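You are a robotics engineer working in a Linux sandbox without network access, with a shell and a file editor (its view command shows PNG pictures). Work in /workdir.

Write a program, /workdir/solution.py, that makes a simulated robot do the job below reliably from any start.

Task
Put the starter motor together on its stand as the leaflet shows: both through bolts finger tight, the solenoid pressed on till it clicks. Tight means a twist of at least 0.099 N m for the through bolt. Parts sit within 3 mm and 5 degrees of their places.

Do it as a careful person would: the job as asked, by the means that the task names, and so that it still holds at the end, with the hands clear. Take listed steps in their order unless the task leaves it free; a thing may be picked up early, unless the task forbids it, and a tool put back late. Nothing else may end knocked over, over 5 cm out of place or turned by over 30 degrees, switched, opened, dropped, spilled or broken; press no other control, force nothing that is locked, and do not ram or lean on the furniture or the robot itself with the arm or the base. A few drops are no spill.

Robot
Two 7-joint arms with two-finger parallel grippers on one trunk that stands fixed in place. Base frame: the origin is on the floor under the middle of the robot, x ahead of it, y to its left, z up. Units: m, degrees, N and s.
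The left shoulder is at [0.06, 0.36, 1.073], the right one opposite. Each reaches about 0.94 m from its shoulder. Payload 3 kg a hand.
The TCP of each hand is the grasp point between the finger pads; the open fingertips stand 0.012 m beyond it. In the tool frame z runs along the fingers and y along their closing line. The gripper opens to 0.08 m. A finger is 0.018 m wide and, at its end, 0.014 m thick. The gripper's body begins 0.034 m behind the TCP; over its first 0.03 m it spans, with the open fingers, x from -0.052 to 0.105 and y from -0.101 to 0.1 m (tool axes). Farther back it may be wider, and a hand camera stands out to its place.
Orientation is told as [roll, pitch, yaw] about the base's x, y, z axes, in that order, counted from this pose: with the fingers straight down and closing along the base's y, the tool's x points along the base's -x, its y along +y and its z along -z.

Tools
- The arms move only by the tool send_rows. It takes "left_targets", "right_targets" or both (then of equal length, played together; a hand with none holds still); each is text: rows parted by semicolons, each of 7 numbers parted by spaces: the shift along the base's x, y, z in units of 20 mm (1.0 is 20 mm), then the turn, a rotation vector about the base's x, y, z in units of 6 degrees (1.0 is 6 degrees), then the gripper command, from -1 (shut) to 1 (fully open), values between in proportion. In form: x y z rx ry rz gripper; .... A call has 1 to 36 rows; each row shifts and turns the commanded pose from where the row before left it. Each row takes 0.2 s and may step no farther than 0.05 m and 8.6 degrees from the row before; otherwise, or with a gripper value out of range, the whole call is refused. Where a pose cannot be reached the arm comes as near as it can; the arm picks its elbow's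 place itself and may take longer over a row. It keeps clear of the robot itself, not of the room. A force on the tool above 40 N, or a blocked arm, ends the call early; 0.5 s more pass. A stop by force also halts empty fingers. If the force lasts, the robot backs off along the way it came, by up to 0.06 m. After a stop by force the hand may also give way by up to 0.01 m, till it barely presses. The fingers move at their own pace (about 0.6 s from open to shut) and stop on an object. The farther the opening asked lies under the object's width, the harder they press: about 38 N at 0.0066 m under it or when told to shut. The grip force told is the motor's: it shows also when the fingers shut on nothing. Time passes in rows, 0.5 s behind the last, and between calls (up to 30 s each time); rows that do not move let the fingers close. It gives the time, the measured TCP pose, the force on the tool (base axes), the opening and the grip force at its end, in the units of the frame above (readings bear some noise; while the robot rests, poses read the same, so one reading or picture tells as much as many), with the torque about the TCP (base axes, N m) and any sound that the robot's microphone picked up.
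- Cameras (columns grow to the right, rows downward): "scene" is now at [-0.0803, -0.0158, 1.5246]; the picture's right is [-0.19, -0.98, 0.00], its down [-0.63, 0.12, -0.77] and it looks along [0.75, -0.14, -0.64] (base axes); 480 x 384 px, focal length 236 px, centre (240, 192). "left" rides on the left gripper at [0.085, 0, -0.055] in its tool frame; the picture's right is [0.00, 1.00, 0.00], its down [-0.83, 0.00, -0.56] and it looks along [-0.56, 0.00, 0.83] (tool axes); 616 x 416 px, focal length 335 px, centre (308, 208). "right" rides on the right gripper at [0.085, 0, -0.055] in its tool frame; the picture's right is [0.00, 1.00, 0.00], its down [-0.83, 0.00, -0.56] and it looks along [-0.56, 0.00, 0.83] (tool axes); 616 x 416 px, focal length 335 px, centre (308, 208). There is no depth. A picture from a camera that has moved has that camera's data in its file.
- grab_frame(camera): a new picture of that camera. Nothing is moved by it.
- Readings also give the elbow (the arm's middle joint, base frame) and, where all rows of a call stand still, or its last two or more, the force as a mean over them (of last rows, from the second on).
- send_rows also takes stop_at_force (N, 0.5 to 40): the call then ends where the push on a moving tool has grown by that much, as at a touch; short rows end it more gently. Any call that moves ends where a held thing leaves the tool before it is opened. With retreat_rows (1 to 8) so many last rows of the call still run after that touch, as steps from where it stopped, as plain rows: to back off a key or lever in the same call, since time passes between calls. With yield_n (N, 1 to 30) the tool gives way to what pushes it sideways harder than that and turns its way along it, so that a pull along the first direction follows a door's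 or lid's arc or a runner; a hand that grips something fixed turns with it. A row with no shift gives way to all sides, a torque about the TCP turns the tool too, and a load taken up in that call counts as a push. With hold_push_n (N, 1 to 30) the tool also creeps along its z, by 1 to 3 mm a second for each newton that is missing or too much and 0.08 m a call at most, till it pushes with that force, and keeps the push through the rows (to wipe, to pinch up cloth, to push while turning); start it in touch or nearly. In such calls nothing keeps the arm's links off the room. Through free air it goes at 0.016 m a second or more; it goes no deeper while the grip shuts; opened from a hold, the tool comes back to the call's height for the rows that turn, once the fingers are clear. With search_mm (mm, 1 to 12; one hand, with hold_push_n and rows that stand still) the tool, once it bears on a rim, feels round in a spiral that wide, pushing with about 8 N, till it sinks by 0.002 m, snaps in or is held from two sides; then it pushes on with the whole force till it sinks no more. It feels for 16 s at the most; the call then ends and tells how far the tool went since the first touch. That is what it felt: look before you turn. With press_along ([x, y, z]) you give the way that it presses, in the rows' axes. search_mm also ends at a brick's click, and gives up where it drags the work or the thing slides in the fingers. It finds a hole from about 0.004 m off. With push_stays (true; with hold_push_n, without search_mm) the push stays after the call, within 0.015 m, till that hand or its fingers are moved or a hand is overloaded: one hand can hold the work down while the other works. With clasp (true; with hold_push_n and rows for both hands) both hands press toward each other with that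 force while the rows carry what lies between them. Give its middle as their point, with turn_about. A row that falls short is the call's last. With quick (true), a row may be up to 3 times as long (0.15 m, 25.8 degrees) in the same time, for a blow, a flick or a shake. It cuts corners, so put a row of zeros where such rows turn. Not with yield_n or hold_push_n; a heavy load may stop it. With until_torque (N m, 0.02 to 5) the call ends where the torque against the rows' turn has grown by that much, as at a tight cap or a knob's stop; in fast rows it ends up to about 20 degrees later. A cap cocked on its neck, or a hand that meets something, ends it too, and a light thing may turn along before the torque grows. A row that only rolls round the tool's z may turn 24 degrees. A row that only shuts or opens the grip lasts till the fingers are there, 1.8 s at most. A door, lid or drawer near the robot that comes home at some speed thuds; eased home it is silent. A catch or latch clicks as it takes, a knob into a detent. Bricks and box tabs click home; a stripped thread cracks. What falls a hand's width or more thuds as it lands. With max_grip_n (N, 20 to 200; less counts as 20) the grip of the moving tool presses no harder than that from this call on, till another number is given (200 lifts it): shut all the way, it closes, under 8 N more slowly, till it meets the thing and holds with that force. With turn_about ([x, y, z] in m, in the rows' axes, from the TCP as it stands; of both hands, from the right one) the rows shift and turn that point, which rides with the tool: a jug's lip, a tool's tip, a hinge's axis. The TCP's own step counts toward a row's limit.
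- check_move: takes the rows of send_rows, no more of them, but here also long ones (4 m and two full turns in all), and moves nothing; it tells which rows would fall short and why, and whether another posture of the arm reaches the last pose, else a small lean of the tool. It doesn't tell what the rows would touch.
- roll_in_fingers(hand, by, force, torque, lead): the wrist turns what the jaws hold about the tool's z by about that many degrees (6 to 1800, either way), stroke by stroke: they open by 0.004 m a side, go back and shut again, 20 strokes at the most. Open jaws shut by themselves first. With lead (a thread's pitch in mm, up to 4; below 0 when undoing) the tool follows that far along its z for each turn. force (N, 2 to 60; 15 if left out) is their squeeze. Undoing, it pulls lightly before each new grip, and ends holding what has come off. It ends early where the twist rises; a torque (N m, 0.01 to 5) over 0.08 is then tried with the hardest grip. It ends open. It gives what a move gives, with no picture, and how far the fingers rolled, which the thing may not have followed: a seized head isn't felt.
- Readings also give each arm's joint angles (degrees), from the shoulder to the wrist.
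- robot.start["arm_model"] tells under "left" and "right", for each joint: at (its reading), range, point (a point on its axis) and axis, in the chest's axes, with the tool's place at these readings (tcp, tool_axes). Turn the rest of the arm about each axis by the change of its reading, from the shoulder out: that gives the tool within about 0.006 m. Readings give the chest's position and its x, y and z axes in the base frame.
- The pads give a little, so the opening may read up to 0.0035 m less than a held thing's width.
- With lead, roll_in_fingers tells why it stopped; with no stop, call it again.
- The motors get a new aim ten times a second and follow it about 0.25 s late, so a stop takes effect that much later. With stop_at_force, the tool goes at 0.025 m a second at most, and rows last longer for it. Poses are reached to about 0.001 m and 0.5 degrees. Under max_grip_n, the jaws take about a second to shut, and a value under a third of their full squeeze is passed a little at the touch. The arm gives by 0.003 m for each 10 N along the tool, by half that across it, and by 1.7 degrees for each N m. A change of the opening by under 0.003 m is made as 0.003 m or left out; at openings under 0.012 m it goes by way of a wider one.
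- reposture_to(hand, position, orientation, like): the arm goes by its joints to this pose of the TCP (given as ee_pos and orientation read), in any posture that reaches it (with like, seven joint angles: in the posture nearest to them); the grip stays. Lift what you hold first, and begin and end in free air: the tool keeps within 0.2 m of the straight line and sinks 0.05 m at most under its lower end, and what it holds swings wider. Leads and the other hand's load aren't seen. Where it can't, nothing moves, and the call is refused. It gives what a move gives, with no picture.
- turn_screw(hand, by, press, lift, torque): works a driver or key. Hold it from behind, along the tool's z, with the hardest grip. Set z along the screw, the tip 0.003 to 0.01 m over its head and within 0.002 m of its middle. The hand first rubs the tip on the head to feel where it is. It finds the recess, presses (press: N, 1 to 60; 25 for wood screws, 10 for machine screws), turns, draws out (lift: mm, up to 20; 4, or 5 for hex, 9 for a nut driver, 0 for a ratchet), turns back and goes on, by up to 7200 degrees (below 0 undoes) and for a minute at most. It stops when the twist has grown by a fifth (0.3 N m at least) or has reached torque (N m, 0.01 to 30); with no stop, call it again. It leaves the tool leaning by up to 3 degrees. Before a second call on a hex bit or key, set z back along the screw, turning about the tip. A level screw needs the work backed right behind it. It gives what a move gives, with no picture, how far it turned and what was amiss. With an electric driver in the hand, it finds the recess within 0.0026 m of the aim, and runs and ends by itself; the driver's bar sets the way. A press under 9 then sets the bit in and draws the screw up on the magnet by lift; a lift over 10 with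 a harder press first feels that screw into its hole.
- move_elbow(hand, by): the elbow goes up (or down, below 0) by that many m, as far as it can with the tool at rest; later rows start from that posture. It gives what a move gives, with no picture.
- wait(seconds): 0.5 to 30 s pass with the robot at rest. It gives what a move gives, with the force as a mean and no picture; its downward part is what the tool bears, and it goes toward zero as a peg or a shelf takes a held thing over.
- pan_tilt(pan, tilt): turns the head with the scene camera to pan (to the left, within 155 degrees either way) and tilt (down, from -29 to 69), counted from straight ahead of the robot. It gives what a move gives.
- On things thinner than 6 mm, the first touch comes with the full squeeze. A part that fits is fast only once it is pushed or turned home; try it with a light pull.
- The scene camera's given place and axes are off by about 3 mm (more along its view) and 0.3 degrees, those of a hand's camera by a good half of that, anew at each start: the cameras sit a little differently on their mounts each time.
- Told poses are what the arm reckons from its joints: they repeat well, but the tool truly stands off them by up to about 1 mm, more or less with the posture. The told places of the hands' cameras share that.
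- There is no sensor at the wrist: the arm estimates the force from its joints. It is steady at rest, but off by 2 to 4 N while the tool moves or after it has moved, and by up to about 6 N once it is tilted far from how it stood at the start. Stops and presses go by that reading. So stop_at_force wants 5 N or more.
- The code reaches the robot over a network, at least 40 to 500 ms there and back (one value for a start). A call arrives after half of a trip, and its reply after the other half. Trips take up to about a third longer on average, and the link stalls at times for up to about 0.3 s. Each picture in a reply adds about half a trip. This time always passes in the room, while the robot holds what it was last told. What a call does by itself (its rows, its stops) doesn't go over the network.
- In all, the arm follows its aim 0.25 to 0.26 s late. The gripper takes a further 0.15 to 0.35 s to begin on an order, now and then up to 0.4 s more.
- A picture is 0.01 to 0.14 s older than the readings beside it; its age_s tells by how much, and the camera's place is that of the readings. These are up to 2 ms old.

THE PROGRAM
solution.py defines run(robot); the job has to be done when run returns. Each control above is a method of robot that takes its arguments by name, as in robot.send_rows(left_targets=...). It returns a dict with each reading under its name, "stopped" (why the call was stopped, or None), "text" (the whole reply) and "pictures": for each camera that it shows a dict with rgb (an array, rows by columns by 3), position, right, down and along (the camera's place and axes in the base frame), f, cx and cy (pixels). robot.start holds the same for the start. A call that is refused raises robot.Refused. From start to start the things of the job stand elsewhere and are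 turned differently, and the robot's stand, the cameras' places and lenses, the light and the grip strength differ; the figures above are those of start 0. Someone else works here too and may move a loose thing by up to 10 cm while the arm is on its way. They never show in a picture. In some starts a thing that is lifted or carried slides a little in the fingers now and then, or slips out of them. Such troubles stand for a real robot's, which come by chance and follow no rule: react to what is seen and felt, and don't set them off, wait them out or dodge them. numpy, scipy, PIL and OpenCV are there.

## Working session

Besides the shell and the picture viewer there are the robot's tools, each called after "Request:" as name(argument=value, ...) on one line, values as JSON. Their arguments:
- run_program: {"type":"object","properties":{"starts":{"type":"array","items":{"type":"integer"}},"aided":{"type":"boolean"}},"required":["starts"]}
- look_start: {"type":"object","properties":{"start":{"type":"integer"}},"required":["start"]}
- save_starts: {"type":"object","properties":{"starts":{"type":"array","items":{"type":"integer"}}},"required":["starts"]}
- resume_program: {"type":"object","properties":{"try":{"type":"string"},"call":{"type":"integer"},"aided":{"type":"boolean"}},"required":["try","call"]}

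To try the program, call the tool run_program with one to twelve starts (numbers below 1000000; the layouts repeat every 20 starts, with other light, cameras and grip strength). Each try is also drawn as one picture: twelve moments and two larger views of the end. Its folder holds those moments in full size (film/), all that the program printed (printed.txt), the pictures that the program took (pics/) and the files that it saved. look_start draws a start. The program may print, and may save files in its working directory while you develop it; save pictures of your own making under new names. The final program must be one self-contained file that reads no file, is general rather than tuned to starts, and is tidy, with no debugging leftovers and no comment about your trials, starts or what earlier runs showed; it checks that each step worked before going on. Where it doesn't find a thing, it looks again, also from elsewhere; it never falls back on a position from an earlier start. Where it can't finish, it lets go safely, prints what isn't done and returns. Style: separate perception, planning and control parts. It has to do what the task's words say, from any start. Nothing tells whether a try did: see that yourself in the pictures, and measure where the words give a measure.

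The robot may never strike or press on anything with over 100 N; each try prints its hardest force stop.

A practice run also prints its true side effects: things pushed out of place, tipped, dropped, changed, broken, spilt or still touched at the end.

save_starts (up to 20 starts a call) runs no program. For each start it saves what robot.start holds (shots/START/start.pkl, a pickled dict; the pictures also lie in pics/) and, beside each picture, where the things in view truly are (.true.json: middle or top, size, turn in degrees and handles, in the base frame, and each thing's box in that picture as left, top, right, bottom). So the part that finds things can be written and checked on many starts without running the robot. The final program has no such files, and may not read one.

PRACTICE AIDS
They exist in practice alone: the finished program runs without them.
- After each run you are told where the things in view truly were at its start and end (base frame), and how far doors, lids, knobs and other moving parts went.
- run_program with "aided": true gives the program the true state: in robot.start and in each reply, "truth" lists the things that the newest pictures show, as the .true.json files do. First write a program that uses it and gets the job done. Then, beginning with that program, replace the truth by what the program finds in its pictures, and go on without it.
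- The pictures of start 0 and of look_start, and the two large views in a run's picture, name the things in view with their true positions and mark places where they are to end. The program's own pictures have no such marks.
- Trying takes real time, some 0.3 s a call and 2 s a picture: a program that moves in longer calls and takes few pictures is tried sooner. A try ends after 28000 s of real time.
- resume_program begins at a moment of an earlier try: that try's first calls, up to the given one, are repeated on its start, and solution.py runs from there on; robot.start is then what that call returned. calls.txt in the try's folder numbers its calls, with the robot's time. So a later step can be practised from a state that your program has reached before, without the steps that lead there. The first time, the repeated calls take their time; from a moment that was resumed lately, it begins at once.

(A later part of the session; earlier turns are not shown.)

Request:
run_program(starts=[2,4,6,7,9,11,15,16], aided=true)

```text
start 2: the program ran to its end; ended at 2415 s after 1021 calls; force stops 0; side effects: st solenoid on the floor; picture: runs/024_start2/film.png
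truly, at the start (base frame, m): pinion drive middle [0.62, 0.037, 0.763], turned -72.0 degrees; ring gear middle [0.613, 0.123, 0.752], turned -111.0 degrees; planet carrier middle [0.86, 0.06, 0.79], turned -90.0 degrees; planet gear middle [0.677, -0.15, 0.746], turned -115.0 degrees; planet gear middle [0.583, -0.098, 0.746], turned -66.0 degrees; planet gear middle [0.634, -0.164, 0.746], turned -96.0 degrees; gear cover middle [0.741, 0.166, 0.749], turned -108.0 degrees; armature middle [0.86, 0.14, 0.798], turned -90.0 degrees; field yoke middle [0.763, -0.266, 0.774], turned -99.0 degrees; brush holder middle [0.752, 0.038, 0.748], turned -84.0 degrees; end cover middle [0.701, -0.43, 0.755], turned -93.0 degrees; solenoid plunger middle [0.86, -0.305, 0.77], turned -90.0 degrees; through bolt middle [0.857, -0.36, 0.812], turned -90.0 degrees; through bolt middle [0.863, -0.415, 0.812], turned -90.0 degrees; solenoid middle [0.62, -0.291, 0.777], turned -108.0 degrees; starter nose housing middle [0.77, -0.142, 0.79], turned -90.0 degrees
truly, at the end (base frame, m): ring gear middle [0.769, -0.12, 0.838], turned -134.0 degrees; gear cover middle [0.765, -0.12, 0.858], turned -123.0 degrees; field yoke middle [0.762, -0.12, 0.89], turned -136.0 degrees; brush holder middle [0.757, -0.12, 0.927], turned -90.0 degrees; end cover middle [0.898, -0.078, 0.77], turned -83.0 degrees; solenoid plunger middle [0.86, -0.305, 0.77], turned -90.0 degrees; through bolt middle [0.815, 0.019, 0.749], turned 174.0 degrees; through bolt middle [0.872, -0.225, 0.745], turned -162.0 degrees; solenoid middle [0.929, 0.013, 0.022], turned -51.0 degrees

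start 4: the program ran to its end; ended at 1167 s after 561 calls; force stops 0; side effects: none; picture: runs/024_start4/film.png
truly, at the start (base frame, m): pinion drive middle [0.599, 0.058, 0.763], turned -74.0 degrees; ring gear middle [0.649, 0.142, 0.752], turned -92.0 degrees; planet carrier middle [0.86, 0.06, 0.79], turned -90.0 degrees; planet gear middle [0.614, -0.044, 0.746], turned -122.0 degrees; planet gear middle [0.667, -0.122, 0.746], turned -93.0 degrees; planet gear middle [0.628, -0.116, 0.746], turned -105.0 degrees; gear cover middle [0.763, 0.129, 0.749], turned -90.0 degrees; armature middle [0.86, 0.14, 0.798], turned -90.0 degrees; field yoke middle [0.744, -0.286, 0.774], turned -103.0 degrees; brush holder middle [0.703, 0.026, 0.748], turned -106.0 degrees; end cover middle [0.695, -0.424, 0.755], turned -69.0 degrees; solenoid plunger middle [0.86, -0.305, 0.77], turned -90.0 degrees; through bolt middle [0.857, -0.36, 0.812], turned -90.0 degrees; through bolt middle [0.863, -0.415, 0.812], turned -90.0 degrees; solenoid middle [0.578, -0.276, 0.777], turned -98.0 degrees; starter nose housing middle [0.77, -0.142, 0.79], turned -90.0 degrees
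truly, at the end (base frame, m): ring gear middle [0.77, -0.119, 0.838], turned -106.0 degrees; gear cover middle [0.77, -0.119, 0.856], turned -118.0 degrees; armature middle [0.77, -0.119, 0.889], turned -56.0 degrees; field yoke middle [0.77, -0.119, 0.887], turned -88.0 degrees; brush holder middle [0.77, -0.119, 0.925], turned -90.0 degrees; end cover middle [0.77, -0.12, 0.939], turned -90.0 degrees; through bolt middle [0.729, -0.12, 0.896], turned -89.0 degrees; through bolt middle [0.811, -0.12, 0.896], turned -71.0 degrees; solenoid middle [0.77, -0.178, 0.863], turned -89.0 degrees

start 6: the program ran to its end; ended at 1398 s after 652 calls; force stops 0; side effects: none; picture: runs/024_start6/film.png
truly, at the start (base frame, m): pinion drive middle [0.593, 0.008, 0.763], turned -69.0 degrees; ring gear middle [0.661, 0.189, 0.752], turned -57.0 degrees; planet carrier middle [0.86, 0.06, 0.79], turned -90.0 degrees; planet gear middle [0.573, -0.155, 0.746], turned -66.0 degrees; planet gear middle [0.6, -0.231, 0.746], turned -90.0 degrees; planet gear middle [0.589, -0.081, 0.746], turned -97.0 degrees; gear cover middle [0.778, 0.179, 0.749], turned -108.0 degrees; armature middle [0.86, 0.14, 0.798], turned -90.0 degrees; field yoke middle [0.718, -0.276, 0.774], turned -104.0 degrees; brush holder middle [0.742, 0.071, 0.748], turned -103.0 degrees; end cover middle [0.754, -0.386, 0.755], turned -67.0 degrees; solenoid plunger middle [0.86, -0.305, 0.77], turned -90.0 degrees; through bolt middle [0.857, -0.36, 0.812], turned -90.0 degrees; through bolt middle [0.863, -0.415, 0.812], turned -90.0 degrees; solenoid middle [0.631, -0.347, 0.777], turned -115.0 degrees; starter nose housing middle [0.77, -0.142, 0.79], turned -90.0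 degrees
truly, at the end (base frame, m): ring gear middle [0.771, -0.12, 0.838], turned -57.0 degrees; gear cover middle [0.771, -0.119, 0.856], turned -124.0 degrees; field yoke middle [0.77, -0.119, 0.887], turned -126.0 degrees; brush holder middle [0.77, -0.119, 0.925], turned -91.0 degrees; end cover middle [0.77, -0.119, 0.939], turned -92.0 degrees; solenoid plunger middle [0.86, -0.305, 0.77], turned -90.0 degrees; through bolt middle [0.937, -0.121, 0.745], turned 10.0 degrees; solenoid middle [0.631, -0.347, 0.777], turned -115.0 degrees

start 7: the program ran to its end; ended at 427 s after 186 calls; force stops 0; side effects: none; picture: runs/024_start7/film.png
truly, at the start (base frame, m): pinion drive middle [0.658, -0.001, 0.763], turned -93.0 degrees; ring gear middle [0.608, 0.111, 0.752], turned -111.0 degrees; planet carrier middle [0.86, 0.06, 0.79], turned -90.0 degrees; planet gear middle [0.664, -0.083, 0.746], turned -53.0 degrees; planet gear middle [0.623, -0.093, 0.746], turned -104.0 degrees; planet gear middle [0.602, -0.129, 0.746], turned -116.0 degrees; gear cover middle [0.748, 0.172, 0.749], turned -105.0 degrees; armature middle [0.86, 0.14, 0.798], turned -90.0 degrees; field yoke middle [0.729, -0.278, 0.774], turned -68.0 degrees; brush holder middle [0.748, 0.008, 0.748], turned -123.0 degrees; end cover middle [0.735, -0.439, 0.755], turned -99.0 degrees; solenoid plunger middle [0.86, -0.305, 0.77], turned -90.0 degrees; through bolt middle [0.857, -0.36, 0.812], turned -90.0 degrees; through bolt middle [0.863, -0.415, 0.812], turned -90.0 degrees; solenoid middle [0.624, -0.296, 0.777], turned -118.0 degrees; starter nose housing middle [0.77, -0.142, 0.79], turned -90.0 degrees
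truly, at the end (base frame, m): ring gear middle [0.771, -0.121, 0.838], turned -133.0 degrees; planet carrier middle [0.813, -0.005, 0.758], turned -61.0 degrees; planet gear middle [0.63, 0.191, 0.746], turned -8.0 degrees; planet gear middle [0.602, -0.129, 0.746], turned -116.0 degrees; gear cover middle [0.748, 0.172, 0.749], turned -105.0 degrees; armature middle [0.86, 0.14, 0.798], turned -90.0 degrees; field yoke middle [0.729, -0.278, 0.774], turned -68.0 degrees; brush holder middle [0.631, 0.082, 0.748], turned -127.0 degrees; end cover middle [0.735, -0.439, 0.755], turned -99.0 degrees; solenoid plunger middle [0.86, -0.305, 0.77], turned -90.0 degrees; through bolt middle [0.857, -0.36, 0.812], turned -90.0 degrees; through bolt middle [0.863, -0.415, 0.812], turned -90.0 degrees; solenoid middle [0.624, -0.296, 0.777], turned -118.0 degrees

start 9: the program ran to its end; ended at 3845 s after 1769 calls; force stops 0; side effects: none; picture: runs/024_start9/film.png
truly, at the start (base frame, m): pinion drive middle [0.672, 0.03, 0.763], turned -101.0 degrees; ring gear middle [0.629, 0.125, 0.752], turned -83.0 degrees; planet carrier middle [0.86, 0.06, 0.79], turned -90.0 degrees; planet gear middle [0.684, -0.1, 0.746], turned -113.0 degrees; planet gear middle [0.589, -0.216, 0.746], turned -74.0 degrees; planet gear middle [0.611, -0.059, 0.746], turned -83.0 degrees; gear cover middle [0.72, 0.163, 0.749], turned -75.0 degrees; armature middle [0.86, 0.14, 0.798], turned -90.0 degrees; field yoke middle [0.758, -0.259, 0.774], turned -85.0 degrees; brush holder middle [0.772, 0.039, 0.748], turned -104.0 degrees; end cover middle [0.711, -0.434, 0.755], turned -85.0 degrees; solenoid plunger middle [0.86, -0.305, 0.77], turned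 -90.0 degrees; through bolt middle [0.857, -0.36, 0.812], turned -90.0 degrees; through bolt middle [0.863, -0.415, 0.812], turned -90.0 degrees; solenoid middle [0.624, -0.319, 0.777], turned -57.0 degrees; starter nose housing middle [0.77, -0.142, 0.79], turned -90.0 degrees
truly, at the end (base frame, m): ring gear middle [0.77, -0.119, 0.838], turned -106.0 degrees; gear cover middle [0.77, -0.118, 0.856], turned -95.0 degrees; field yoke middle [0.77, -0.118, 0.887], turned -116.0 degrees; brush holder middle [0.771, -0.118, 0.925], turned -90.0 degrees; end cover middle [0.77, -0.118, 0.939], turned -87.0 degrees; solenoid plunger middle [0.77, -0.176, 0.837], turned 12.0 degrees; through bolt middle [0.729, -0.12, 0.896], turned -93.0 degrees; through bolt middle [0.811, -0.118, 0.896], turned 88.0 degrees; solenoid middle [0.63, -0.34, 0.777], turned -85.0 degrees

start 11: the program ran to its end; ended at 636 s after 257 calls; force stops 0; side effects: st ring on the floor; picture: runs/024_start11/film.png
truly, at the start (base frame, m): pinion drive middle [0.649, 0.053, 0.763], turned -92.0 degrees; ring gear middle [0.62, 0.131, 0.752], turned -122.0 degrees; planet carrier middle [0.86, 0.06, 0.79], turned -90.0 degrees; planet gear middle [0.616, -0.05, 0.746], turned -76.0 degrees; planet gear middle [0.677, -0.162, 0.746], turned -99.0 degrees; planet gear middle [0.653, -0.118, 0.746], turned -101.0 degrees; gear cover middle [0.766, 0.189, 0.749], turned -104.0 degrees; armature middle [0.86, 0.14, 0.798], turned -90.0 degrees; field yoke middle [0.746, -0.282, 0.774], turned -65.0 degrees; brush holder middle [0.731, 0.011, 0.748], turned -59.0 degrees; end cover middle [0.616, -0.378, 0.755], turned -121.0 degrees; solenoid plunger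 middle [0.86, -0.305, 0.77], turned -90.0 degrees; through bolt middle [0.857, -0.36, 0.812], turned -90.0 degrees; through bolt middle [0.863, -0.415, 0.812], turned -90.0 degrees; solenoid middle [0.632, -0.239, 0.777], turned -117.0 degrees; starter nose housing middle [0.77, -0.142, 0.79], turned -90.0 degrees
truly, at the end (base frame, m): pinion drive middle [0.77, -0.119, 0.801], turned -84.0 degrees; planet carrier middle [0.86, 0.06, 0.79], turned -90.0 degrees; planet gear middle [0.677, -0.162, 0.746], turned -99.0 degrees; planet gear middle [0.653, -0.118, 0.746], turned -101.0 degrees; gear cover middle [0.766, 0.189, 0.749], turned -104.0 degrees; armature middle [0.86, 0.14, 0.798], turned -90.0 degrees; field yoke middle [0.746, -0.282, 0.774], turned -65.0 degrees; brush holder middle [0.731, 0.011, 0.748], turned -59.0 degrees; end cover middle [0.616, -0.378, 0.755], turned -121.0 degrees; solenoid plunger middle [0.86, -0.305, 0.77], turned -90.0 degrees; through bolt middle [0.857, -0.36, 0.812], turned -90.0 degrees; through bolt middle [0.863, -0.415, 0.812], turned -90.0 degrees; solenoid middle [0.632, -0.239, 0.777], turned -117.0 degrees

start 15: the program ran to its end; ended at 1008 s after 478 calls; force stops 0; side effects: none; picture: runs/024_start15/film.png
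truly, at the start (base frame, m): pinion drive middle [0.674, 0.026, 0.763], turned -104.0 degrees; ring gear middle [0.589, 0.136, 0.752], turned -79.0 degrees; planet carrier middle [0.86, 0.06, 0.79], turned -90.0 degrees; planet gear middle [0.603, -0.007, 0.746], turned -74.0 degrees; planet gear middle [0.635, -0.054, 0.746], turned -67.0 degrees; planet gear middle [0.671, -0.109, 0.746], turned -117.0 degrees; gear cover middle [0.741, 0.199, 0.749], turned -78.0 degrees; armature middle [0.86, 0.14, 0.798], turned -90.0 degrees; field yoke middle [0.739, -0.307, 0.774], turned -115.0 degrees; brush holder middle [0.766, 0.026, 0.748], turned -101.0 degrees; end cover middle [0.615, -0.384, 0.755], turned -59.0 degrees; solenoid plunger middle [0.86, -0.305, 0.77], turned -90.0 degrees; through bolt middle [0.857, -0.36, 0.812], turned -90.0 degrees; through bolt middle [0.863, -0.415, 0.812], turned -90.0 degrees; solenoid middle [0.638, -0.26, 0.777], turned -107.0 degrees; starter nose housing middle [0.77, -0.142, 0.79], turned -90.0 degrees
truly, at the end (base frame, m): ring gear middle [0.771, -0.12, 0.838], turned -109.0 degrees; planet carrier middle [0.771, -0.119, 0.804], turned 28.0 degrees; planet gear middle [0.784, -0.119, 0.842], turned -89.0 degrees; planet gear middle [0.763, -0.131, 0.842], turned -15.0 degrees; planet gear middle [0.743, -0.11, 0.857], turned -140.0 degrees; gear cover middle [0.741, 0.199, 0.749], turned -78.0 degrees; armature middle [0.86, 0.14, 0.798], turned -90.0 degrees; field yoke middle [0.739, -0.307, 0.774], turned -115.0 degrees; brush holder middle [0.766, 0.026, 0.748], turned -101.0 degrees; end cover middle [0.615, -0.384, 0.755], turned -59.0 degrees; solenoid plunger middle [0.86, -0.305, 0.77], turned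 -90.0 degrees; through bolt middle [0.857, -0.36, 0.812], turned -90.0 degrees; through bolt middle [0.863, -0.415, 0.812], turned -90.0 degrees; solenoid middle [0.638, -0.26, 0.777], turned -107.0 degrees

start 16: the program ran to its end; ended at 1261 s after 618 calls; force stops 0; side effects: none; picture: runs/024_start16/film.png
truly, at the start (base frame, m): pinion drive middle [0.653, 0.049, 0.763], turned -119.0 degrees; ring gear middle [0.629, 0.169, 0.752], turned -74.0 degrees; planet carrier middle [0.86, 0.06, 0.79], turned -90.0 degrees; planet gear middle [0.608, -0.079, 0.746], turned -104.0 degrees; planet gear middle [0.634, -0.25, 0.746], turned -82.0 degrees; planet gear middle [0.679, -0.273, 0.746], turned -124.0 degrees; gear cover middle [0.77, 0.173, 0.749], turned -72.0 degrees; armature middle [0.86, 0.14, 0.798], turned -90.0 degrees; field yoke middle [0.754, -0.262, 0.774], turned -85.0 degrees; brush holder middle [0.756, 0.059, 0.748], turned -98.0 degrees; end cover middle [0.656, -0.419, 0.755], turned -88.0 degrees; solenoid plunger middle [0.86, -0.305, 0.77], turned -90.0 degrees; through bolt middle [0.857, -0.36, 0.812], turned -90.0 degrees; through bolt middle [0.863, -0.415, 0.812], turned -90.0 degrees; solenoid middle [0.67, -0.187, 0.777], turned -80.0 degrees; starter nose housing middle [0.77, -0.142, 0.79], turned -90.0 degrees
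truly, at the end (base frame, m): ring gear middle [0.771, -0.12, 0.838], turned -104.0 degrees; gear cover middle [0.772, -0.12, 0.856], turned -88.0 degrees; field yoke middle [0.772, -0.121, 0.887], turned -118.0 degrees; brush holder middle [0.772, -0.121, 0.925], turned -88.0 degrees; end cover middle [0.771, -0.12, 0.939], turned -89.0 degrees; through bolt middle [0.812, -0.12, 0.896], turned -74.0 degrees; through bolt middle [0.73, -0.121, 0.896], turned -89.0 degrees; solenoid middle [0.771, -0.178, 0.863], turned -89.0 degrees
```

```bash
cd /workdir; cat > summ.sh <<'E'
#!/bin/bash
for d in /workdir/runs/$1*; do echo "== $(basename $d) $(grep END $d/out.txt)"; grep -E -A${2:-0} "WILL DROP|FORCED|trying|Stopped|Not done|Error|NOT|GONE|heard: (thud|cr)|TOUCHED|force on the tool passed|UNTWIST|assembled|again\.$" $d/out.txt | grep -v "^--" | cut -c1-170 | uniq -c | sed 's/^ *1 //'; done
E
cat > story.sh <<'E'
#!/bin/bash
# story.sh RUN FROM [N]: the log from the first line matching FROM
grep -v "^glide\|   check\|  found\|slid?\|      px" /workdir/runs/$1/out.txt | awk -v p="$2" '$0~p{f=1} f' | sed 's/array//g; s/  */ /g' | cut -c1-${4:-175} | head -${3:-50}
E
chmod +x story.sh; bash summ.sh 024
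```

```text
== 024_start11 END real 705 calls 257 views 99
WILL DROP ['ring gear', 'planet gear', 'through bolt']
FORCED DROP ring gear at [721.  -39.8 845.7] share 0.70
   TEXT ['heard: thud, thud']
ring gear: forced; trying again.
UNTWIST right [-5.4, -15.4, -5.9, 138.7, -1.7, 56.8, -10.2]
UNTWIST left [-4.6, -15.6, -6.7, 138.9, -2.4, 56.4, -9.7]
UNTWIST right [-5.4, -15.7, -5.8, 139.0, -2.0, 56.7, -10.2]
Stopped: a ring gear is nowhere to be found.
Not done: ring gear not in place, planet carrier not in place, planet gear not in place, planet gear not in place, planet gear not in place, gear cover not in place, arma
== 024_start15 END real 1056 calls 478 views 142
WILL DROP ['solenoid', 'planet carrier', 'planet gear']
FORCED DROP planet carrier at [817.  -25.8 808.1] share 0.45
planet carrier: forced; trying again.
UNTWIST right [-4.7, -15.6, -6.6, 139.0, -1.9, 56.4, -9.8]
FORCED DROP planet gear at [ 763.3 -108.1  889.8] share 0.99
planet gear: forced; trying again.
UNTWIST left [-5.1, -15.4, -6.3, 138.8, -1.7, 56.7, -10.1]
planet gear: something has been moved; trying again.
planet gear: the jaws did not close on it; trying again.
UNTWIST right [-5.2, -15.7, -6.0, 139.0, -2.0, 56.5, -9.9]
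      3 planet gear: something has been moved; trying again.
UNTWIST left [-5.4, -15.6, -5.8, 138.9, -1.9, 56.5, -10.1]
UNTWIST right [-5.0, -15.6, -6.5, 138.9, -1.5, 56.4, -10.8]
      3 planet gear: something has been moved; trying again.
UNTWIST right [-5.8, -15.5, -5.6, 138.8, -1.5, 56.7, -10.3]
      5 planet gear: something has been moved; trying again.
UNTWIST right [-5.1, -15.6, -6.1, 139.0, -2.3, 56.2, -9.5]
planet gear: something has been moved; trying again.
planet gear: the jaws did not close on it; trying again.
planet gear: something has been moved; trying again.
Stopped: the planet gear could not be put in.
Not done: planet gear not in place, gear cover not in place, armature not in place, field yoke not in place, brush holder not in place, end cover not in place, through bo
== 024_start16 END real 1555 calls 618 views 179
WILL DROP ['solenoid', 'planet carrier', 'planet gear']
FORCED DROP planet carrier at [813.1 -35.8 836.1] share 0.56
planet carrier: forced; trying again.
   TEXT ['heard: thud']
FORCED DROP planet gear at [ 709.8 -213.4  834.6] share 0.49
planet gear: forced; trying again.
UNTWIST left [-5.2, -15.6, -6.1, 138.8, -2.1, 56.8, -10.0]
planet gear: it slipped out of the fingers; trying again.
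  fit 78 GONE end cover moved [-4.7 -4.6  0. ] [ 0.  0. -1.] sup 0.09/295 at [ 651.5 -423.4  740.9] yaw 0.8
   TEXT ['heard: thud, thud']
FORCED DROP solenoid at [ 759.3 -162.   980.1] share 0.78
solenoid: forced; trying again.
UNTWIST right [-5.5, -15.5, -5.9, 138.7, -1.8, 56.7, -10.3]
UNTWIST right [-5.6, -15.7, -5.4, 139.0, -2.2, 56.8, -9.6]
UNTWIST right [-4.9, -15.5, -6.4, 139.0, -2.0, 56.6, -9.9]
The starter motor is assembled.
== 024_start2 END real 2797 calls 1021 views 358
WILL DROP ['planet gear', 'end cover', 'through bolt']
planet gear: something has been moved; trying again.
UNTWIST right [-5.2, -15.7, -6.1, 139.2, -1.9, 56.3, -10.1]
FORCED DROP planet gear at [ 647.9 -222.   825.6] share 0.39
planet gear: forced; trying again.
planet gear: it slipped out of the fingers; trying again.
   TEXT ['heard: thud, thud, thud, thud']
UNTWIST right [-5.5, -15.6, -5.8, 138.9, -1.9, 56.7, -10.0]
UNTWIST left [-5.2, -15.6, -6.1, 139.1, -2.1, 56.5, -9.9]
planet gear: it slipped out of the fingers; trying again.
UNTWIST right [-5.3, -15.5, -6.0, 138.8, -2.2, 56.6, -9.9]
FORCED DROP end cover at [ 726.3 -322.2  797.5] share 0.32
end cover: forced; trying again.
   TEXT ['heard: thud']
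   TEXT ['heard: thud, thud']
through bolt: it is not in its seat; trying again.
UNTWIST right [-5.5, -15.7, -6.1, 139.0, -1.6, 56.4, -10.3]
UNTWIST left [-4.6, -15.7, -6.7, 138.9, -2.0, 56.5, -9.9]
UNTWIST right [-5.1, -15.3, -6.1, 138.5, -2.3, 57.0, -9.6]
UNTWIST left [-4.5, -15.6, -6.8, 138.9, -2.3, 56.7, -9.7]
   TEXT ['heard: thud']
FORCED DROP through bolt at [ 816.  -150.8  964.5] share 0.93
through bolt: forced; trying again.
UNTWIST right [-5.2, -15.5, -6.3, 138.7, -1.6, 56.7, -10.4]
UNTWIST left [-4.8, -15.5, -6.6, 138.8, -2.1, 56.6, -9.8]
UNTWIST left [-4.9, -15.5, -6.4, 138.9, -1.9, 56.6, -9.9]
UNTWIST right [-5.6, -15.7, -5.7, 138.9, -2.0, 56.5, -10.3]
UNTWIST left [-5.1, -15.5, -6.3, 138.8, -1.8, 56.6, -10.3]
Stopped: no hand can get at the through bolt.
Not done: through bolt not in place, through bolt not in place, solenoid plunger not in place, solenoid not in place, through bolts not tight, solenoid not clicked home.
== 024_start4 END real 1463 calls 561 views 164
WILL DROP ['gear cover', 'planet gear', 'armature']
ring gear: something has been moved; trying again.
UNTWIST left [-4.6, -15.5, -6.8, 138.9, -1.9, 56.6, -10.2]
FORCED DROP planet gear at [652.5 -67.7 814.9] share 0.39
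planet gear: forced; trying again.
UNTWIST right [-5.1, -15.7, -6.1, 139.0, -2.0, 56.6, -10.0]
UNTWIST right [-4.9, -15.5, -6.3, 138.9, -1.9, 56.4, -10.3]
FORCED DROP gear cover at [765.6  49.7 795.2] share 0.32
gear cover: forced; trying again.
   TEXT ['heard: thud']
FORCED DROP armature at [835.   65.9 791.8] share 0.27
armature: forced; trying again.
  fit 88 GONE brush holder moved [-5.2 -2.4 -0. ] [-0.  -0.  -0.1] sup 0.02/256 at [697.5  23.7 739.5] yaw -16.6
UNTWIST left [-5.0, -15.7, -6.3, 139.0, -1.5, 56.7, -10.5]
The starter motor is assembled.
== 024_start6 END real 1569 calls 652 views 211
WILL DROP ['through bolt', 'pinion drive', 'planet gear']
FORCED DROP pinion drive at [740.6 -98.2 848.6] share 0.87
pinion drive: forced; trying again.
  fit 14 GONE gear cover moved [ 0.6 -5.6 -0. ] [-0.  0. -0.] sup 0.27/401 at [779.  173.4 740.2] yaw -0.0
  fit 14 GONE brush holder moved [ 5.3 -3.5 -0. ] [0.  0.  0.1] sup 0.04/258 at [747.6  67.6 739.8] yaw -13.5
UNTWIST right [-5.2, -15.6, -5.9, 138.8, -2.3, 56.8, -9.5]
planet gear: something has been moved; trying again.
   TEXT ['heard: thud']
FORCED DROP planet gear at [ 708.  -145.3  867.8] share 0.76
planet gear: forced; trying again.
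UNTWIST right [-5.3, -15.8, -6.0, 139.2, -1.9, 56.3, -9.8]
   TEXT ['heard: thud']
FORCED DROP through bolt at [ 785.6 -243.2  898.6] share 0.63
through bolt: forced; trying again.
UNTWIST right [-5.1, -15.7, -6.2, 139.1, -1.9, 56.4, -10.3]
UNTWIST left [-4.9, -15.7, -6.4, 139.0, -2.1, 56.5, -9.9]
Stopped: a through bolt is nowhere to be found.
UNTWIST right [-5.1, -15.7, -6.3, 139.0, -2.1, 56.4, -10.0]
Not done: through bolt not in place, solenoid plunger not in place, solenoid not in place, through bolts not tight, solenoid not clicked home.
== 024_start7 END real 523 calls 186 views 51
WILL DROP ['through bolt', 'planet carrier', 'solenoid plunger']
FORCED DROP planet carrier at [827.6  -6.9 798.6] share 0.35
planet carrier: forced; trying again.
UNTWIST right [-5.3, -15.7, -5.8, 138.9, -2.3, 56.7, -10.0]
UNTWIST left [-5.1, -15.6, -6.1, 139.2, -1.9, 56.0, -9.9]
Stopped: no hand can get at the planet carrier.
Not done: planet carrier not in place, planet gear not in place, planet gear not in place, planet gear not in place, gear cover not in place, armature not in place, field
== 024_start9 END real 6078 calls 1769 views 579
WILL DROP ['through bolt', 'armature', 'solenoid plunger']
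planet gear: the jaws did not close on it; trying again.
UNTWIST right [-5.3, -15.7, -6.1, 139.1, -1.6, 56.1, -10.1]
gear cover: it slipped out of the fingers; trying again.
UNTWIST right [-5.2, -15.4, -6.0, 138.7, -2.2, 56.9, -9.7]
FORCED DROP armature at [823.4  36.8 794.5] share 0.37
armature: forced; trying again.
  fit 91 GONE brush holder moved [ 5.8 -4.9  0. ] [ 0.  -0.   0.1] sup 0.02/242 at [778.9  34.8 741.5] yaw -13.4
UNTWIST left [-5.0, -15.6, -6.3, 138.8, -2.2, 56.9, -9.7]
UNTWIST left [-5.2, -15.4, -6.2, 138.8, -1.5, 56.6, -10.6]
UNTWIST right [-5.3, -15.5, -6.0, 138.7, -1.9, 56.8, -9.9]
   TEXT ['heard: thud']
FORCED DROP through bolt at [ 851.  -348.7  796.1] share 0.19
through bolt: forced; trying again.
UNTWIST right [-5.5, -15.2, -5.9, 138.5, -1.6, 56.9, -10.3]
UNTWIST left [-5.0, -15.6, -6.3, 139.0, -2.4, 56.2, -9.9]
FORCED DROP solenoid plunger at [ 776.3 -185.9  918.2] share 0.78
solenoid plunger: forced; trying again.
UNTWIST right [-5.5, -15.2, -5.8, 138.5, -1.7, 56.9, -10.3]
solenoid: it does not go into its seat; trying again.
UNTWIST right [-5.3, -15.7, -6.1, 139.1, -1.5, 56.4, -10.6]
solenoid: it does not go into its seat; trying again.
UNTWIST right [-5.2, -15.5, -6.2, 139.0, -1.9, 56.6, -10.0]
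solenoid: it does not go into its seat; trying again.
UNTWIST right [-5.0, -16.0, -6.4, 139.5, -1.9, 55.9, -10.2]
solenoid: it does not go into its seat; trying again.
UNTWIST right [-5.0, -15.8, -6.4, 139.2, -2.0, 56.2, -10.2]
solenoid: it does not go into its seat; trying again.
UNTWIST right [-5.4, -15.9, -5.8, 139.2, -2.1, 56.2, -9.8]
solenoid: it has slid too far in the fingers; trying again.
UNTWIST right [-5.2, -15.5, -6.1, 138.8, -1.9, 56.7, -10.0]
solenoid: it does not go into its seat; trying again.
UNTWIST right [-5.5, -15.8, -6.0, 139.0, -1.7, 56.6, -10.2]
solenoid: it does not go into its seat; trying again.
UNTWIST right [-5.1, -15.6, -6.4, 138.7, -1.6, 57.0, -10.5]
solenoid: it does not go into its seat; trying again.
UNTWIST right [-5.0, -15.6, -6.3, 138.8, -2.0, 56.6, -10.1]
solenoid: it does not go into its seat; trying again.
UNTWIST right [-5.2, -15.5, -6.0, 138.9, -2.0, 56.6, -9.6]
solenoid: it does not go into its seat; trying again.
UNTWIST right [-5.7, -15.6, -5.6, 139.0, -2.1, 56.3, -10.0]
solenoid: it does not go into its seat; trying again.
Stopped: the solenoid could not be put in.
UNTWIST right [-5.3, -15.6, -6.0, 139.0, -2.2, 56.4, -10.0]
Not done: solenoid not in place, solenoid not clicked home.
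```

```bash
cd /workdir; for d in runs/02[234]*; do grep -v "^glide\|   check\|  found\|slid?\|      px" $d/out.txt | awk -v d=$(basename $d) '/^plan /{p=$0} /left the tool/{t=$0} /slipped out/{print d, substr(p,1,60), "|", substr(t,11,22); getline; gsub(/array/,""); gsub(/  */," "); print "      ", substr($0,20); getline; while ($0 ~ /TRUTH/) {print "      ", $0; getline}}'; done
```

```text
022_start10 plan pinion drive tilt 0 right pick [577.7  50.8 792.9] [ 0. | stopped in row 7 (righ
       [('left', ([ 500.4, 450.1, 1049.5]), 0.0799), ('right', ([645.5, -8.9, 835.4]), 0.0)]
         TRUTH pinion drive [0.625, 0.008, 0.763] [0.74, 0.786] yaw -78.0 tilt 0
022_start10 plan planet gear tilt 0 right pick [ 680.1 -169.9  764.2] [  | stopped in row 10 (rig
        [('left', ([ 500.4, 450.7, 1049.9]), 0.0799), ('right', ([ 686.3, -191. , 865.5]), 0.0)]
         TRUTH planet carrier [0.86, 0.06, 0.79] [0.745, 0.836] yaw -90.0 tilt 0
022_start8 plan planet carrier tilt 0 left pick [860.9  60.9 830.7] [ 0 | stopped in row 5 (left
       [('left', ([855.4, 52.6, 843.8]), 0.0045), ('right', ([ 500.4, -450.4, 1050.2]), 0.08)]
         TRUTH planet carrier [0.862, 0.062, 0.791] [0.744, 0.839] yaw -101.0 tilt 5
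022_start8 plan gear cover tilt 0 left pick [725.8 195.4 765.8] [ 0.42  | stopped in row 4 (left
        [('left', ([731.2, 159.3, 799.4]), 0.0), ('right', ([ 500.2, -450. , 1050.3]), 0.08)]
         TRUTH gear cover [0.736, 0.178, 0.749] [0.74, 0.759] yaw -85.0 tilt 0
023_start1 plan field yoke tilt 0 right pick [ 707.8 -295.5  806.4] [ 0 | stopped in row 5 (righ
        [('left', ([ 499.5, 450. , 1049.8]), 0.08), ('right', ([ 715.9, -273.2, 879.5]), 0.0048)]
         TRUTH field yoke [0.691, -0.294, 0.774] [0.74, 0.808] yaw -117.0 tilt 0
023_start10 plan field yoke tilt 0 right pick [ 781.7 -270.9  807.3] [ 0 | stopped in row 5 (righ
        [('left', ([ 500. , 450.9, 1050.1]), 0.0798), ('right', ([ 781.1, -262.7, 895.8]), 0.0)]
         TRUTH field yoke [0.763, -0.271, 0.774] [0.74, 0.808] yaw -83.0 tilt 0
023_start13 plan gear cover tilt 0 left pick [763.3 192.1 765.2] [ 0.36  | stopped in row 5 (left
        [('left', ([ 769.5, -120.8, 880.4]), 0.0), ('right', ([ 499.1, -449.8, 1050.1]), 0.08)]
         TRUTH gear cover [0.769, -0.121, 0.856] [0.846, 0.866] yaw -118.0 tilt 0
023_start13 plan through bolt tilt 3 right pick [ 854.3 -359.2  883.2] [ | stopped in row 6 (righ
        [('left', ([ 500.2, 450.6, 1049.9]), 0.08), ('right', ([ 853.3, -360.6, 905. ]), 0.0)]
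         TRUTH through bolt [0.865, -0.356, 0.812] [0.744, 0.881] yaw -90.0 tilt 6
         TRUTH through bolt [0.863, -0.415, 0.812] [0.745, 0.88] yaw -90.0 tilt 3
023_start8 plan armature tilt 0 left pick [862.1 141.2 838.6] [ 0.42 -0 | stopped in row 10 (lef
        [('left', ([861. , 139. , 874.4]), 0.0), ('right', ([ 499.3, -450.7, 1050. ]), 0.0794)]
         TRUTH armature [0.86, 0.14, 0.798] [0.745, 0.851] yaw -103.0 tilt 0
023_start8 plan brush holder tilt 0 right pick [773.1  76.3 762.2] [ 0. | stopped in row 6 (righ
        [('left', ([ 500.3, 450.4, 1050.1]), 0.0797), ('right', ([771.1, 59.3, 884.9]), 0.0)]
         TRUTH brush holder [0.763, 0.073, 0.748] [0.74, 0.756] yaw -63.0 tilt 0
024_start16 plan field yoke tilt 0 right pick [ 754.4 -262.2  806.1] [ 0 | stopped in row 11 (rig
        [('left', ([ 499.6, 449.7, 1050.6]), 0.08), ('right', ([ 757.8, -381. , 863.7]), 0.0244)]
         TRUTH planet gear [0.702, -0.228, 0.746] [0.74, 0.753] yaw -146.0 tilt 0
024_start2 plan solenoid tilt 0 right pick [ 619.9 -292.   793.7] [ 0.  | stopped in row 6 (righ
        [('left', ([ 500.4, 449.2, 1050.2]), 0.0799), ('right', ([ 623.2, -368.1, 815.8]), 0.0)]
         TRUTH planet gear [0.784, -0.119, 0.842] [0.836, 0.849] yaw -92.0 tilt 0
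         TRUTH planet gear [0.648, -0.218, 0.748] [0.737, 0.76] yaw -24.0 tilt 90
024_start2 plan planet gear tilt 89 left pick [ 647.7 -217.8  757. ] [  | stopped in row 11 (lef
        [('left', ([629.1, -85.2, 776.2]), 0.0), ('right', ([ 500.4, -450. , 1050.3]), 0.0799)]
         TRUTH planet gear [0.784, -0.119, 0.842] [0.836, 0.849] yaw -92.0 tilt 0
         TRUTH planet gear [0.763, -0.132, 0.842] [0.836, 0.849] yaw -33.0 tilt 0
         TRUTH planet gear [0.618, -0.137, 0.746] [0.74, 0.753] yaw -93.0 tilt 0
024_start9 plan gear cover tilt 0 right pick [720.  162.7 767.4] [ 0.3  | stopped in row 2 (righ
        [('left', ([ 500.4, 450.1, 1049.8]), 0.08), ('right', ([721.6, 153. , 786.7]), 0.0)]
         TRUTH gear cover [0.717, 0.162, 0.749] [0.74, 0.759] yaw -80.0 tilt 0
```

```bash
cd /workdir; ./story.sh 024_start2 "FORCED DROP end cover" 75
```

```text
FORCED DROP end cover at [ 726.3 -322.2 797.5] share 0.32
end cover: forced; trying again.
SETBACK at call 572 [('left', ([ 500.7, 450.5, 1050. ]), 0.0799), ('right', ([ 725.9, -322.2, 869.9]), 0.0)]
 TRUTH end cover [0.721, -0.342, 0.755] [0.74, 0.77] yaw -92.0 tilt 0
===== end cover 1203.5
 likely end cover [([ 720.8, -342.1, 754.4]), ([842. , 63.9, 764.5]), ([865.1, 66.2, 770.4])]
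 fit 196 close 0.59 tilt 0 end cover moved [0. 0. 0.] [0. 0. 0.] sup 0.79/1334 at [ 721.3 -341.9 739.1] yaw 177.6
 likely solenoid [([ 497.2, -139.5, 774.7]), ([ 496.6, -157.4, 762.5]), ([496.6, 205.9, 766.4]), ([496.1, 179.1, 759.1]), ([496.5, 229.2, 760.9]), ([510.8, 295.4, 760.8]), ([5
 fit 199 close 0.15 tilt 115 solenoid moved [0. 0. 0.] [0. 0. 0.] sup 0.23/899 at [ 497.7 -132.9 781.1] yaw 37.4
 fit 202 close 0.14 tilt 118 solenoid moved [0. 0. 0.] [0. 0. 0.] sup 0.21/955 at [ 495.5 -143.9 782.3] yaw 165.6
 fit 205 close 0.10 tilt 152 solenoid moved [0. 0. 0.] [0. 0. 0.] sup 0.08/721 at [458.8 179.9 801.6] yaw -27.7
 fit 208 close 0.10 tilt 117 solenoid moved [0. 0. 0.] [0. 0. 0.] sup 0.12/987 at [491.7 183.7 785.8] yaw -101.0
 likely solenoid [([ 490.6, -188.1, 769.6]), ([505. , 394.3, 760.3]), ([495.3, 437.5, 761.2]), ([ 491.1, -322.3, 756.4]), ([ 490.7, -289.6, 762. ]), ([505.3, -41.5, 762.4]), (
 fit 218 close 0.14 tilt 158 solenoid moved [0. 0. 0.] [0. 0. 0.] sup 0.21/651 at [ 463.4 -170.4 809.5] yaw 75.6
 fit 221 close 0.10 tilt 141 solenoid moved [0. 0. 0.] [0. 0. 0.] sup 0.12/843 at [462.4 370. 796.7] yaw -173.2
 fit 224 close 0.10 tilt 137 solenoid moved [0. 0. 0.] [0. 0. 0.] sup 0.11/868 at [459.1 393.8 795.7] yaw 168.1
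 fit 227 close 0.12 tilt 120 solenoid moved [0. 0. 0.] [0. 0. 0.] sup 0.18/1025 at [ 485. -336.5 789.3] yaw -170.5
plan end cover tilt 0 right pick [ 721.3 -341.9 772.6] [ 0. 0. -1.] swing 6 w 22.0 place [ 770. -120.5 957.9] [ 0. 0. -1.] swing -9 cost 16 real 1758
 fit 232 yaw end cover moved [ 0. 0.1 -0.1] [-0. 0. -0.] sup 0.79/1140 at [ 721.3 -341.8 739. ] yaw 177.5
 fit 233 hover end cover moved [ 0.3 -0.1 -0.4] [-0. 0. -0.] sup 0.88/600 at [ 721.7 -341.9 738.6] yaw 177.5
grip [ 0. -0.6 -0.3] 22.0 0.021 31.9 [-3.5 -2. 1.6]
 fit 234 held end cover moved [-0.1 -0.6 0.3] [-0.3 0.2 -0. ] sup 0.65/647 at [ 769.4 -121.1 969.7] yaw 179.9
 fit 234 base brush holder moved [ 0.5 0. -0.3] [0. 0. 0.5] sup 0.76/222 at [ 770.5 -120.5 917.1] yaw 0.6
 fit 235 held end cover moved [-0. -0. 0.1] [0. 0. 0.] sup 0.65/646 at [ 769.8 -120.5 946.1] yaw 179.9
down True [-0.6 -0.3 -0.8] [-2.9 -2.4 2.8] 0.021
 TRUTH end cover [0.769, -0.12, 0.94] [0.924, 0.955] yaw -90.0 tilt 0
 fit 236 seated colour 0.92 end cover moved [-0.7 -0.1 -1.1] [-0.1 0.1 -0.4] sup 0.84/606 at [ 769.8 -120.6 923. ] yaw 179.4
 TRUTH end cover [0.769, -0.12, 0.939] [0.924, 0.954] yaw -90.0 tilt 0
 fit 238 yaw end cover moved [-0.2 -0.2 0.5] [-0. 0. -0.] sup 0.76/1147 at [ 769.6 -120.8 923.6] yaw 179.4
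SNAP at call 694 real 1804
===== through bolt 1519.4
plan through bolt tilt 3 right pick [ 866.4 -415.9 885.1] [ 0.16 0. -0.99] swing 4 w 13.0 place [ 728.6 -120.7 968.6] [ 0.21 0. -0.98] swing -20 cost 28 real 1806
 fit 240 hover through bolt moved [0.4 0.2 0.3] [0.1 0.2 0.9] sup 0.81/149 at [ 859.8 -415.4 744.9] yaw 0.7
grip [ 0.4 -0.1 0.3] 13.0 0.0121 31.4 [-2.4 -0.4 -0.1]
 fit 241 held through bolt moved [-0.8 -0.3 0.4] [-0.2 -0.1 0.1] sup 0.77/176 at [ 728.7 -120.4 969.3] yaw -0.0
 fit 241 base end cover moved [ 0. 0.1 -0.4] [-0. 0. 0.] sup 0.79/311 at [ 769.7 -120.8 923.2] yaw 179.4
 fit 242 held through bolt moved [-0.1 0.1 0. ] [0.1 0. 0.2] sup 0.83/176 at [ 810.9 -120.7 952.5] yaw 0.2
down True [ 65.3 -0.5 100.4] [-0.9 -2.6 2.5] 0.0121
 TRUTH through bolt [0.803, -0.121, 0.996] [0.928, 1.064] yaw -90.0 tilt 7
down True [ 2. 0.5 107. ] [-0.1 -1.1 4.6] 0.0121
 TRUTH through bolt [0.761, -0.12, 1.01] [0.945, 1.074] yaw -90.0 tilt 26
down True [ 0.5 1.2 107.8] [ 0.1 -1. 1.6] 0.0122
 TRUTH through bolt [0.76, -0.119, 1.011] [0.947, 1.075] yaw -90.0 tilt 27
down True [ -0.8 0.3 109.1] [-0.2 -1.3 0.4] 0.0122
 TRUTH through bolt [0.759, -0.12, 1.012] [0.949, 1.076] yaw -90.0 tilt 27
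 TEXT ['heard: thud']
down False [ 0.6 -2.4 0.7] [-1.5 -1.7 5.1] 0.0119
 TRUTH through bolt [0.793, -0.123, 0.936] [0.907, 0.965] yaw -90.0 tilt 72
 TEXT ['heard: thud, thud']
 fit 248 yaw end cover moved [ 2.2 -1.2 -0.1] [ 0. -0. 94.8] sup 0.27/844 at [ 771.8 -121.9 923.1] yaw -85.8
 fit 247 head colour 0.05 through bolt moved [-0.1 -0. -7.3] [-0. -0. -0.] sup 0.10/80 at [ 810.6 -121.2 819.9] yaw -0.0
 near seat [(([-14.1, 29.5, 2. ]), 22, 0.38, np.float64(0.12)), (([ 16.9, 7.5, 144. ]), 22, 0.37, np.float64(0.14)), (([ 7.6, 1.2, -6. ]), 1, 0.44, np.float64(0.2)), (([-1.4, 
through bolt: it is not in its seat; trying again.
SETBACK at call 728 [('left', ([ 499.9, 450.2, 1050.2]), 0.0799), ('right', ([ 724.4, -130. , 1052.7]), 0.08)]
 TRUTH through bolt [0.857, -0.36, 0.812] [0.745, 0.88] yaw -90.0 tilt 3
 TRUTH through bolt [0.872, -0.225, 0.745] [0.732, 0.759] yaw -162.0 tilt 88
===== through bolt 1579.2
 fit 250 yaw end cover moved [ 2.4 -1.8 -0.7] [ 0. -0. 98.9] sup 0.27/843 at [ 772.1 -122.5 922.5] yaw -81.6
 fit 249 head colour 0.05 through bolt moved [ 0.1 0.1 -1.9] [-0. 0. 30.1] sup 0.12/150 at [ 810.7 -121.1 825.3] yaw 30.1
 near seat [(([ 22.9, 11.1, 131.1]), 22, 0.34, np.float64(0.14)), (([ 4.6, -2.5, -6.2]), 1, 0.41, np.float64(0.21)), (([-13.1, 29.8, 1.9]), 22, 0.41, np.float64(0.12)), (([-2.
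UNTWIST right [-5.5, -15.7, -6.1, 139.0, -1.6, 56.4, -10.3]
 likely solenoid [([ 496.5, -129.8, 763.1]), ([ 496.2, -156.8, 762.8]), ([497.6, 176.3, 776.8]), ([ 512.3, -143.8, 794.2]), ([857.1, 137.4, 767.4]), ([ 845.2, -306.6, 763.4]),
 fit 257 close 0.14 tilt 82 solenoid moved [0. 0. 0.] [0. 0. 0.] sup 0.22/969 at [ 481.3 -175.2 758.2] yaw -46.0
 fit 260 close 0.14 tilt 155 solenoid moved [0. 0. 0.] [0. 0. 0.] sup 0.20/658 at [ 461.8 -183.7 804.1] yaw 17.3
 fit 263 close 0.10 tilt 115 solenoid moved [0. 0. 0.] [0. 0. 0.] sup 0.10/922 at [495.4 180.6 785.4] yaw 177.7
UNTWIST left [-4.6, -15.7, -6.7, 138.9, -2.0, 56.5, -9.9]
 fit 266 close 0.15 tilt 111 solenoid moved [0. 0. 0.] [0. 0. 0.] sup 0.23/831 at [ 505.1 -159.5 777.3] yaw 167.1
 likely through bolt [([ 871.4, -226.3, 743.7]), ([ 867.2, -250.7, 758.4]), ([ 850.3, -289.1, 785.4]), ([ 882.4, -340.7, 756.2]), ([531. , -14.4, 786.7]), ([ 529.1, -188.3, 76
 fit 269 close 0.44 tilt 89 through bolt moved [0. 0. 0.] [0. 0. 0.] sup 0.63/488 at [ 850.5 -161.7 744.8] yaw -46.6
 TEXT ['right hand out of reach, approached as far as the arm can: row 3 (row 3: the arm is stretched; short by 0.01 m and 0.0 degrees)']
 likely solenoid [([495.1, 394.2, 758.4]), ([ 490.6, -182.8, 762.4]), ([491.7, 305.8, 754.8]), ([494.1, 328.8, 754.2]), ([495.4, 438. , 765. ]), ([495.4, 413.3, 764.5]), ([ 49
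UNTWIST right [-5.1, -15.3, -6.1, 138.5, -2.3, 57.0, -9.6]
 fit 279 close 0.10 tilt 118 solenoid moved [0. 0. 0.] [0. 0. 0.] sup 0.16/947 at [461.4 437.8 789.2] yaw -146.5
 fit 282 close 0.14 tilt 151 solenoid moved [0. 0. 0.] [0. 0. 0.] sup 0.22/649 at [ 459.3 -172. 805.8] yaw 18.1
 fit 285 close 0.11 tilt 108 solenoid moved [0. 0. 0.] [0. 0. 0.] sup 0.17/955 at [507.1 296.6 784.4] yaw -121.2
```

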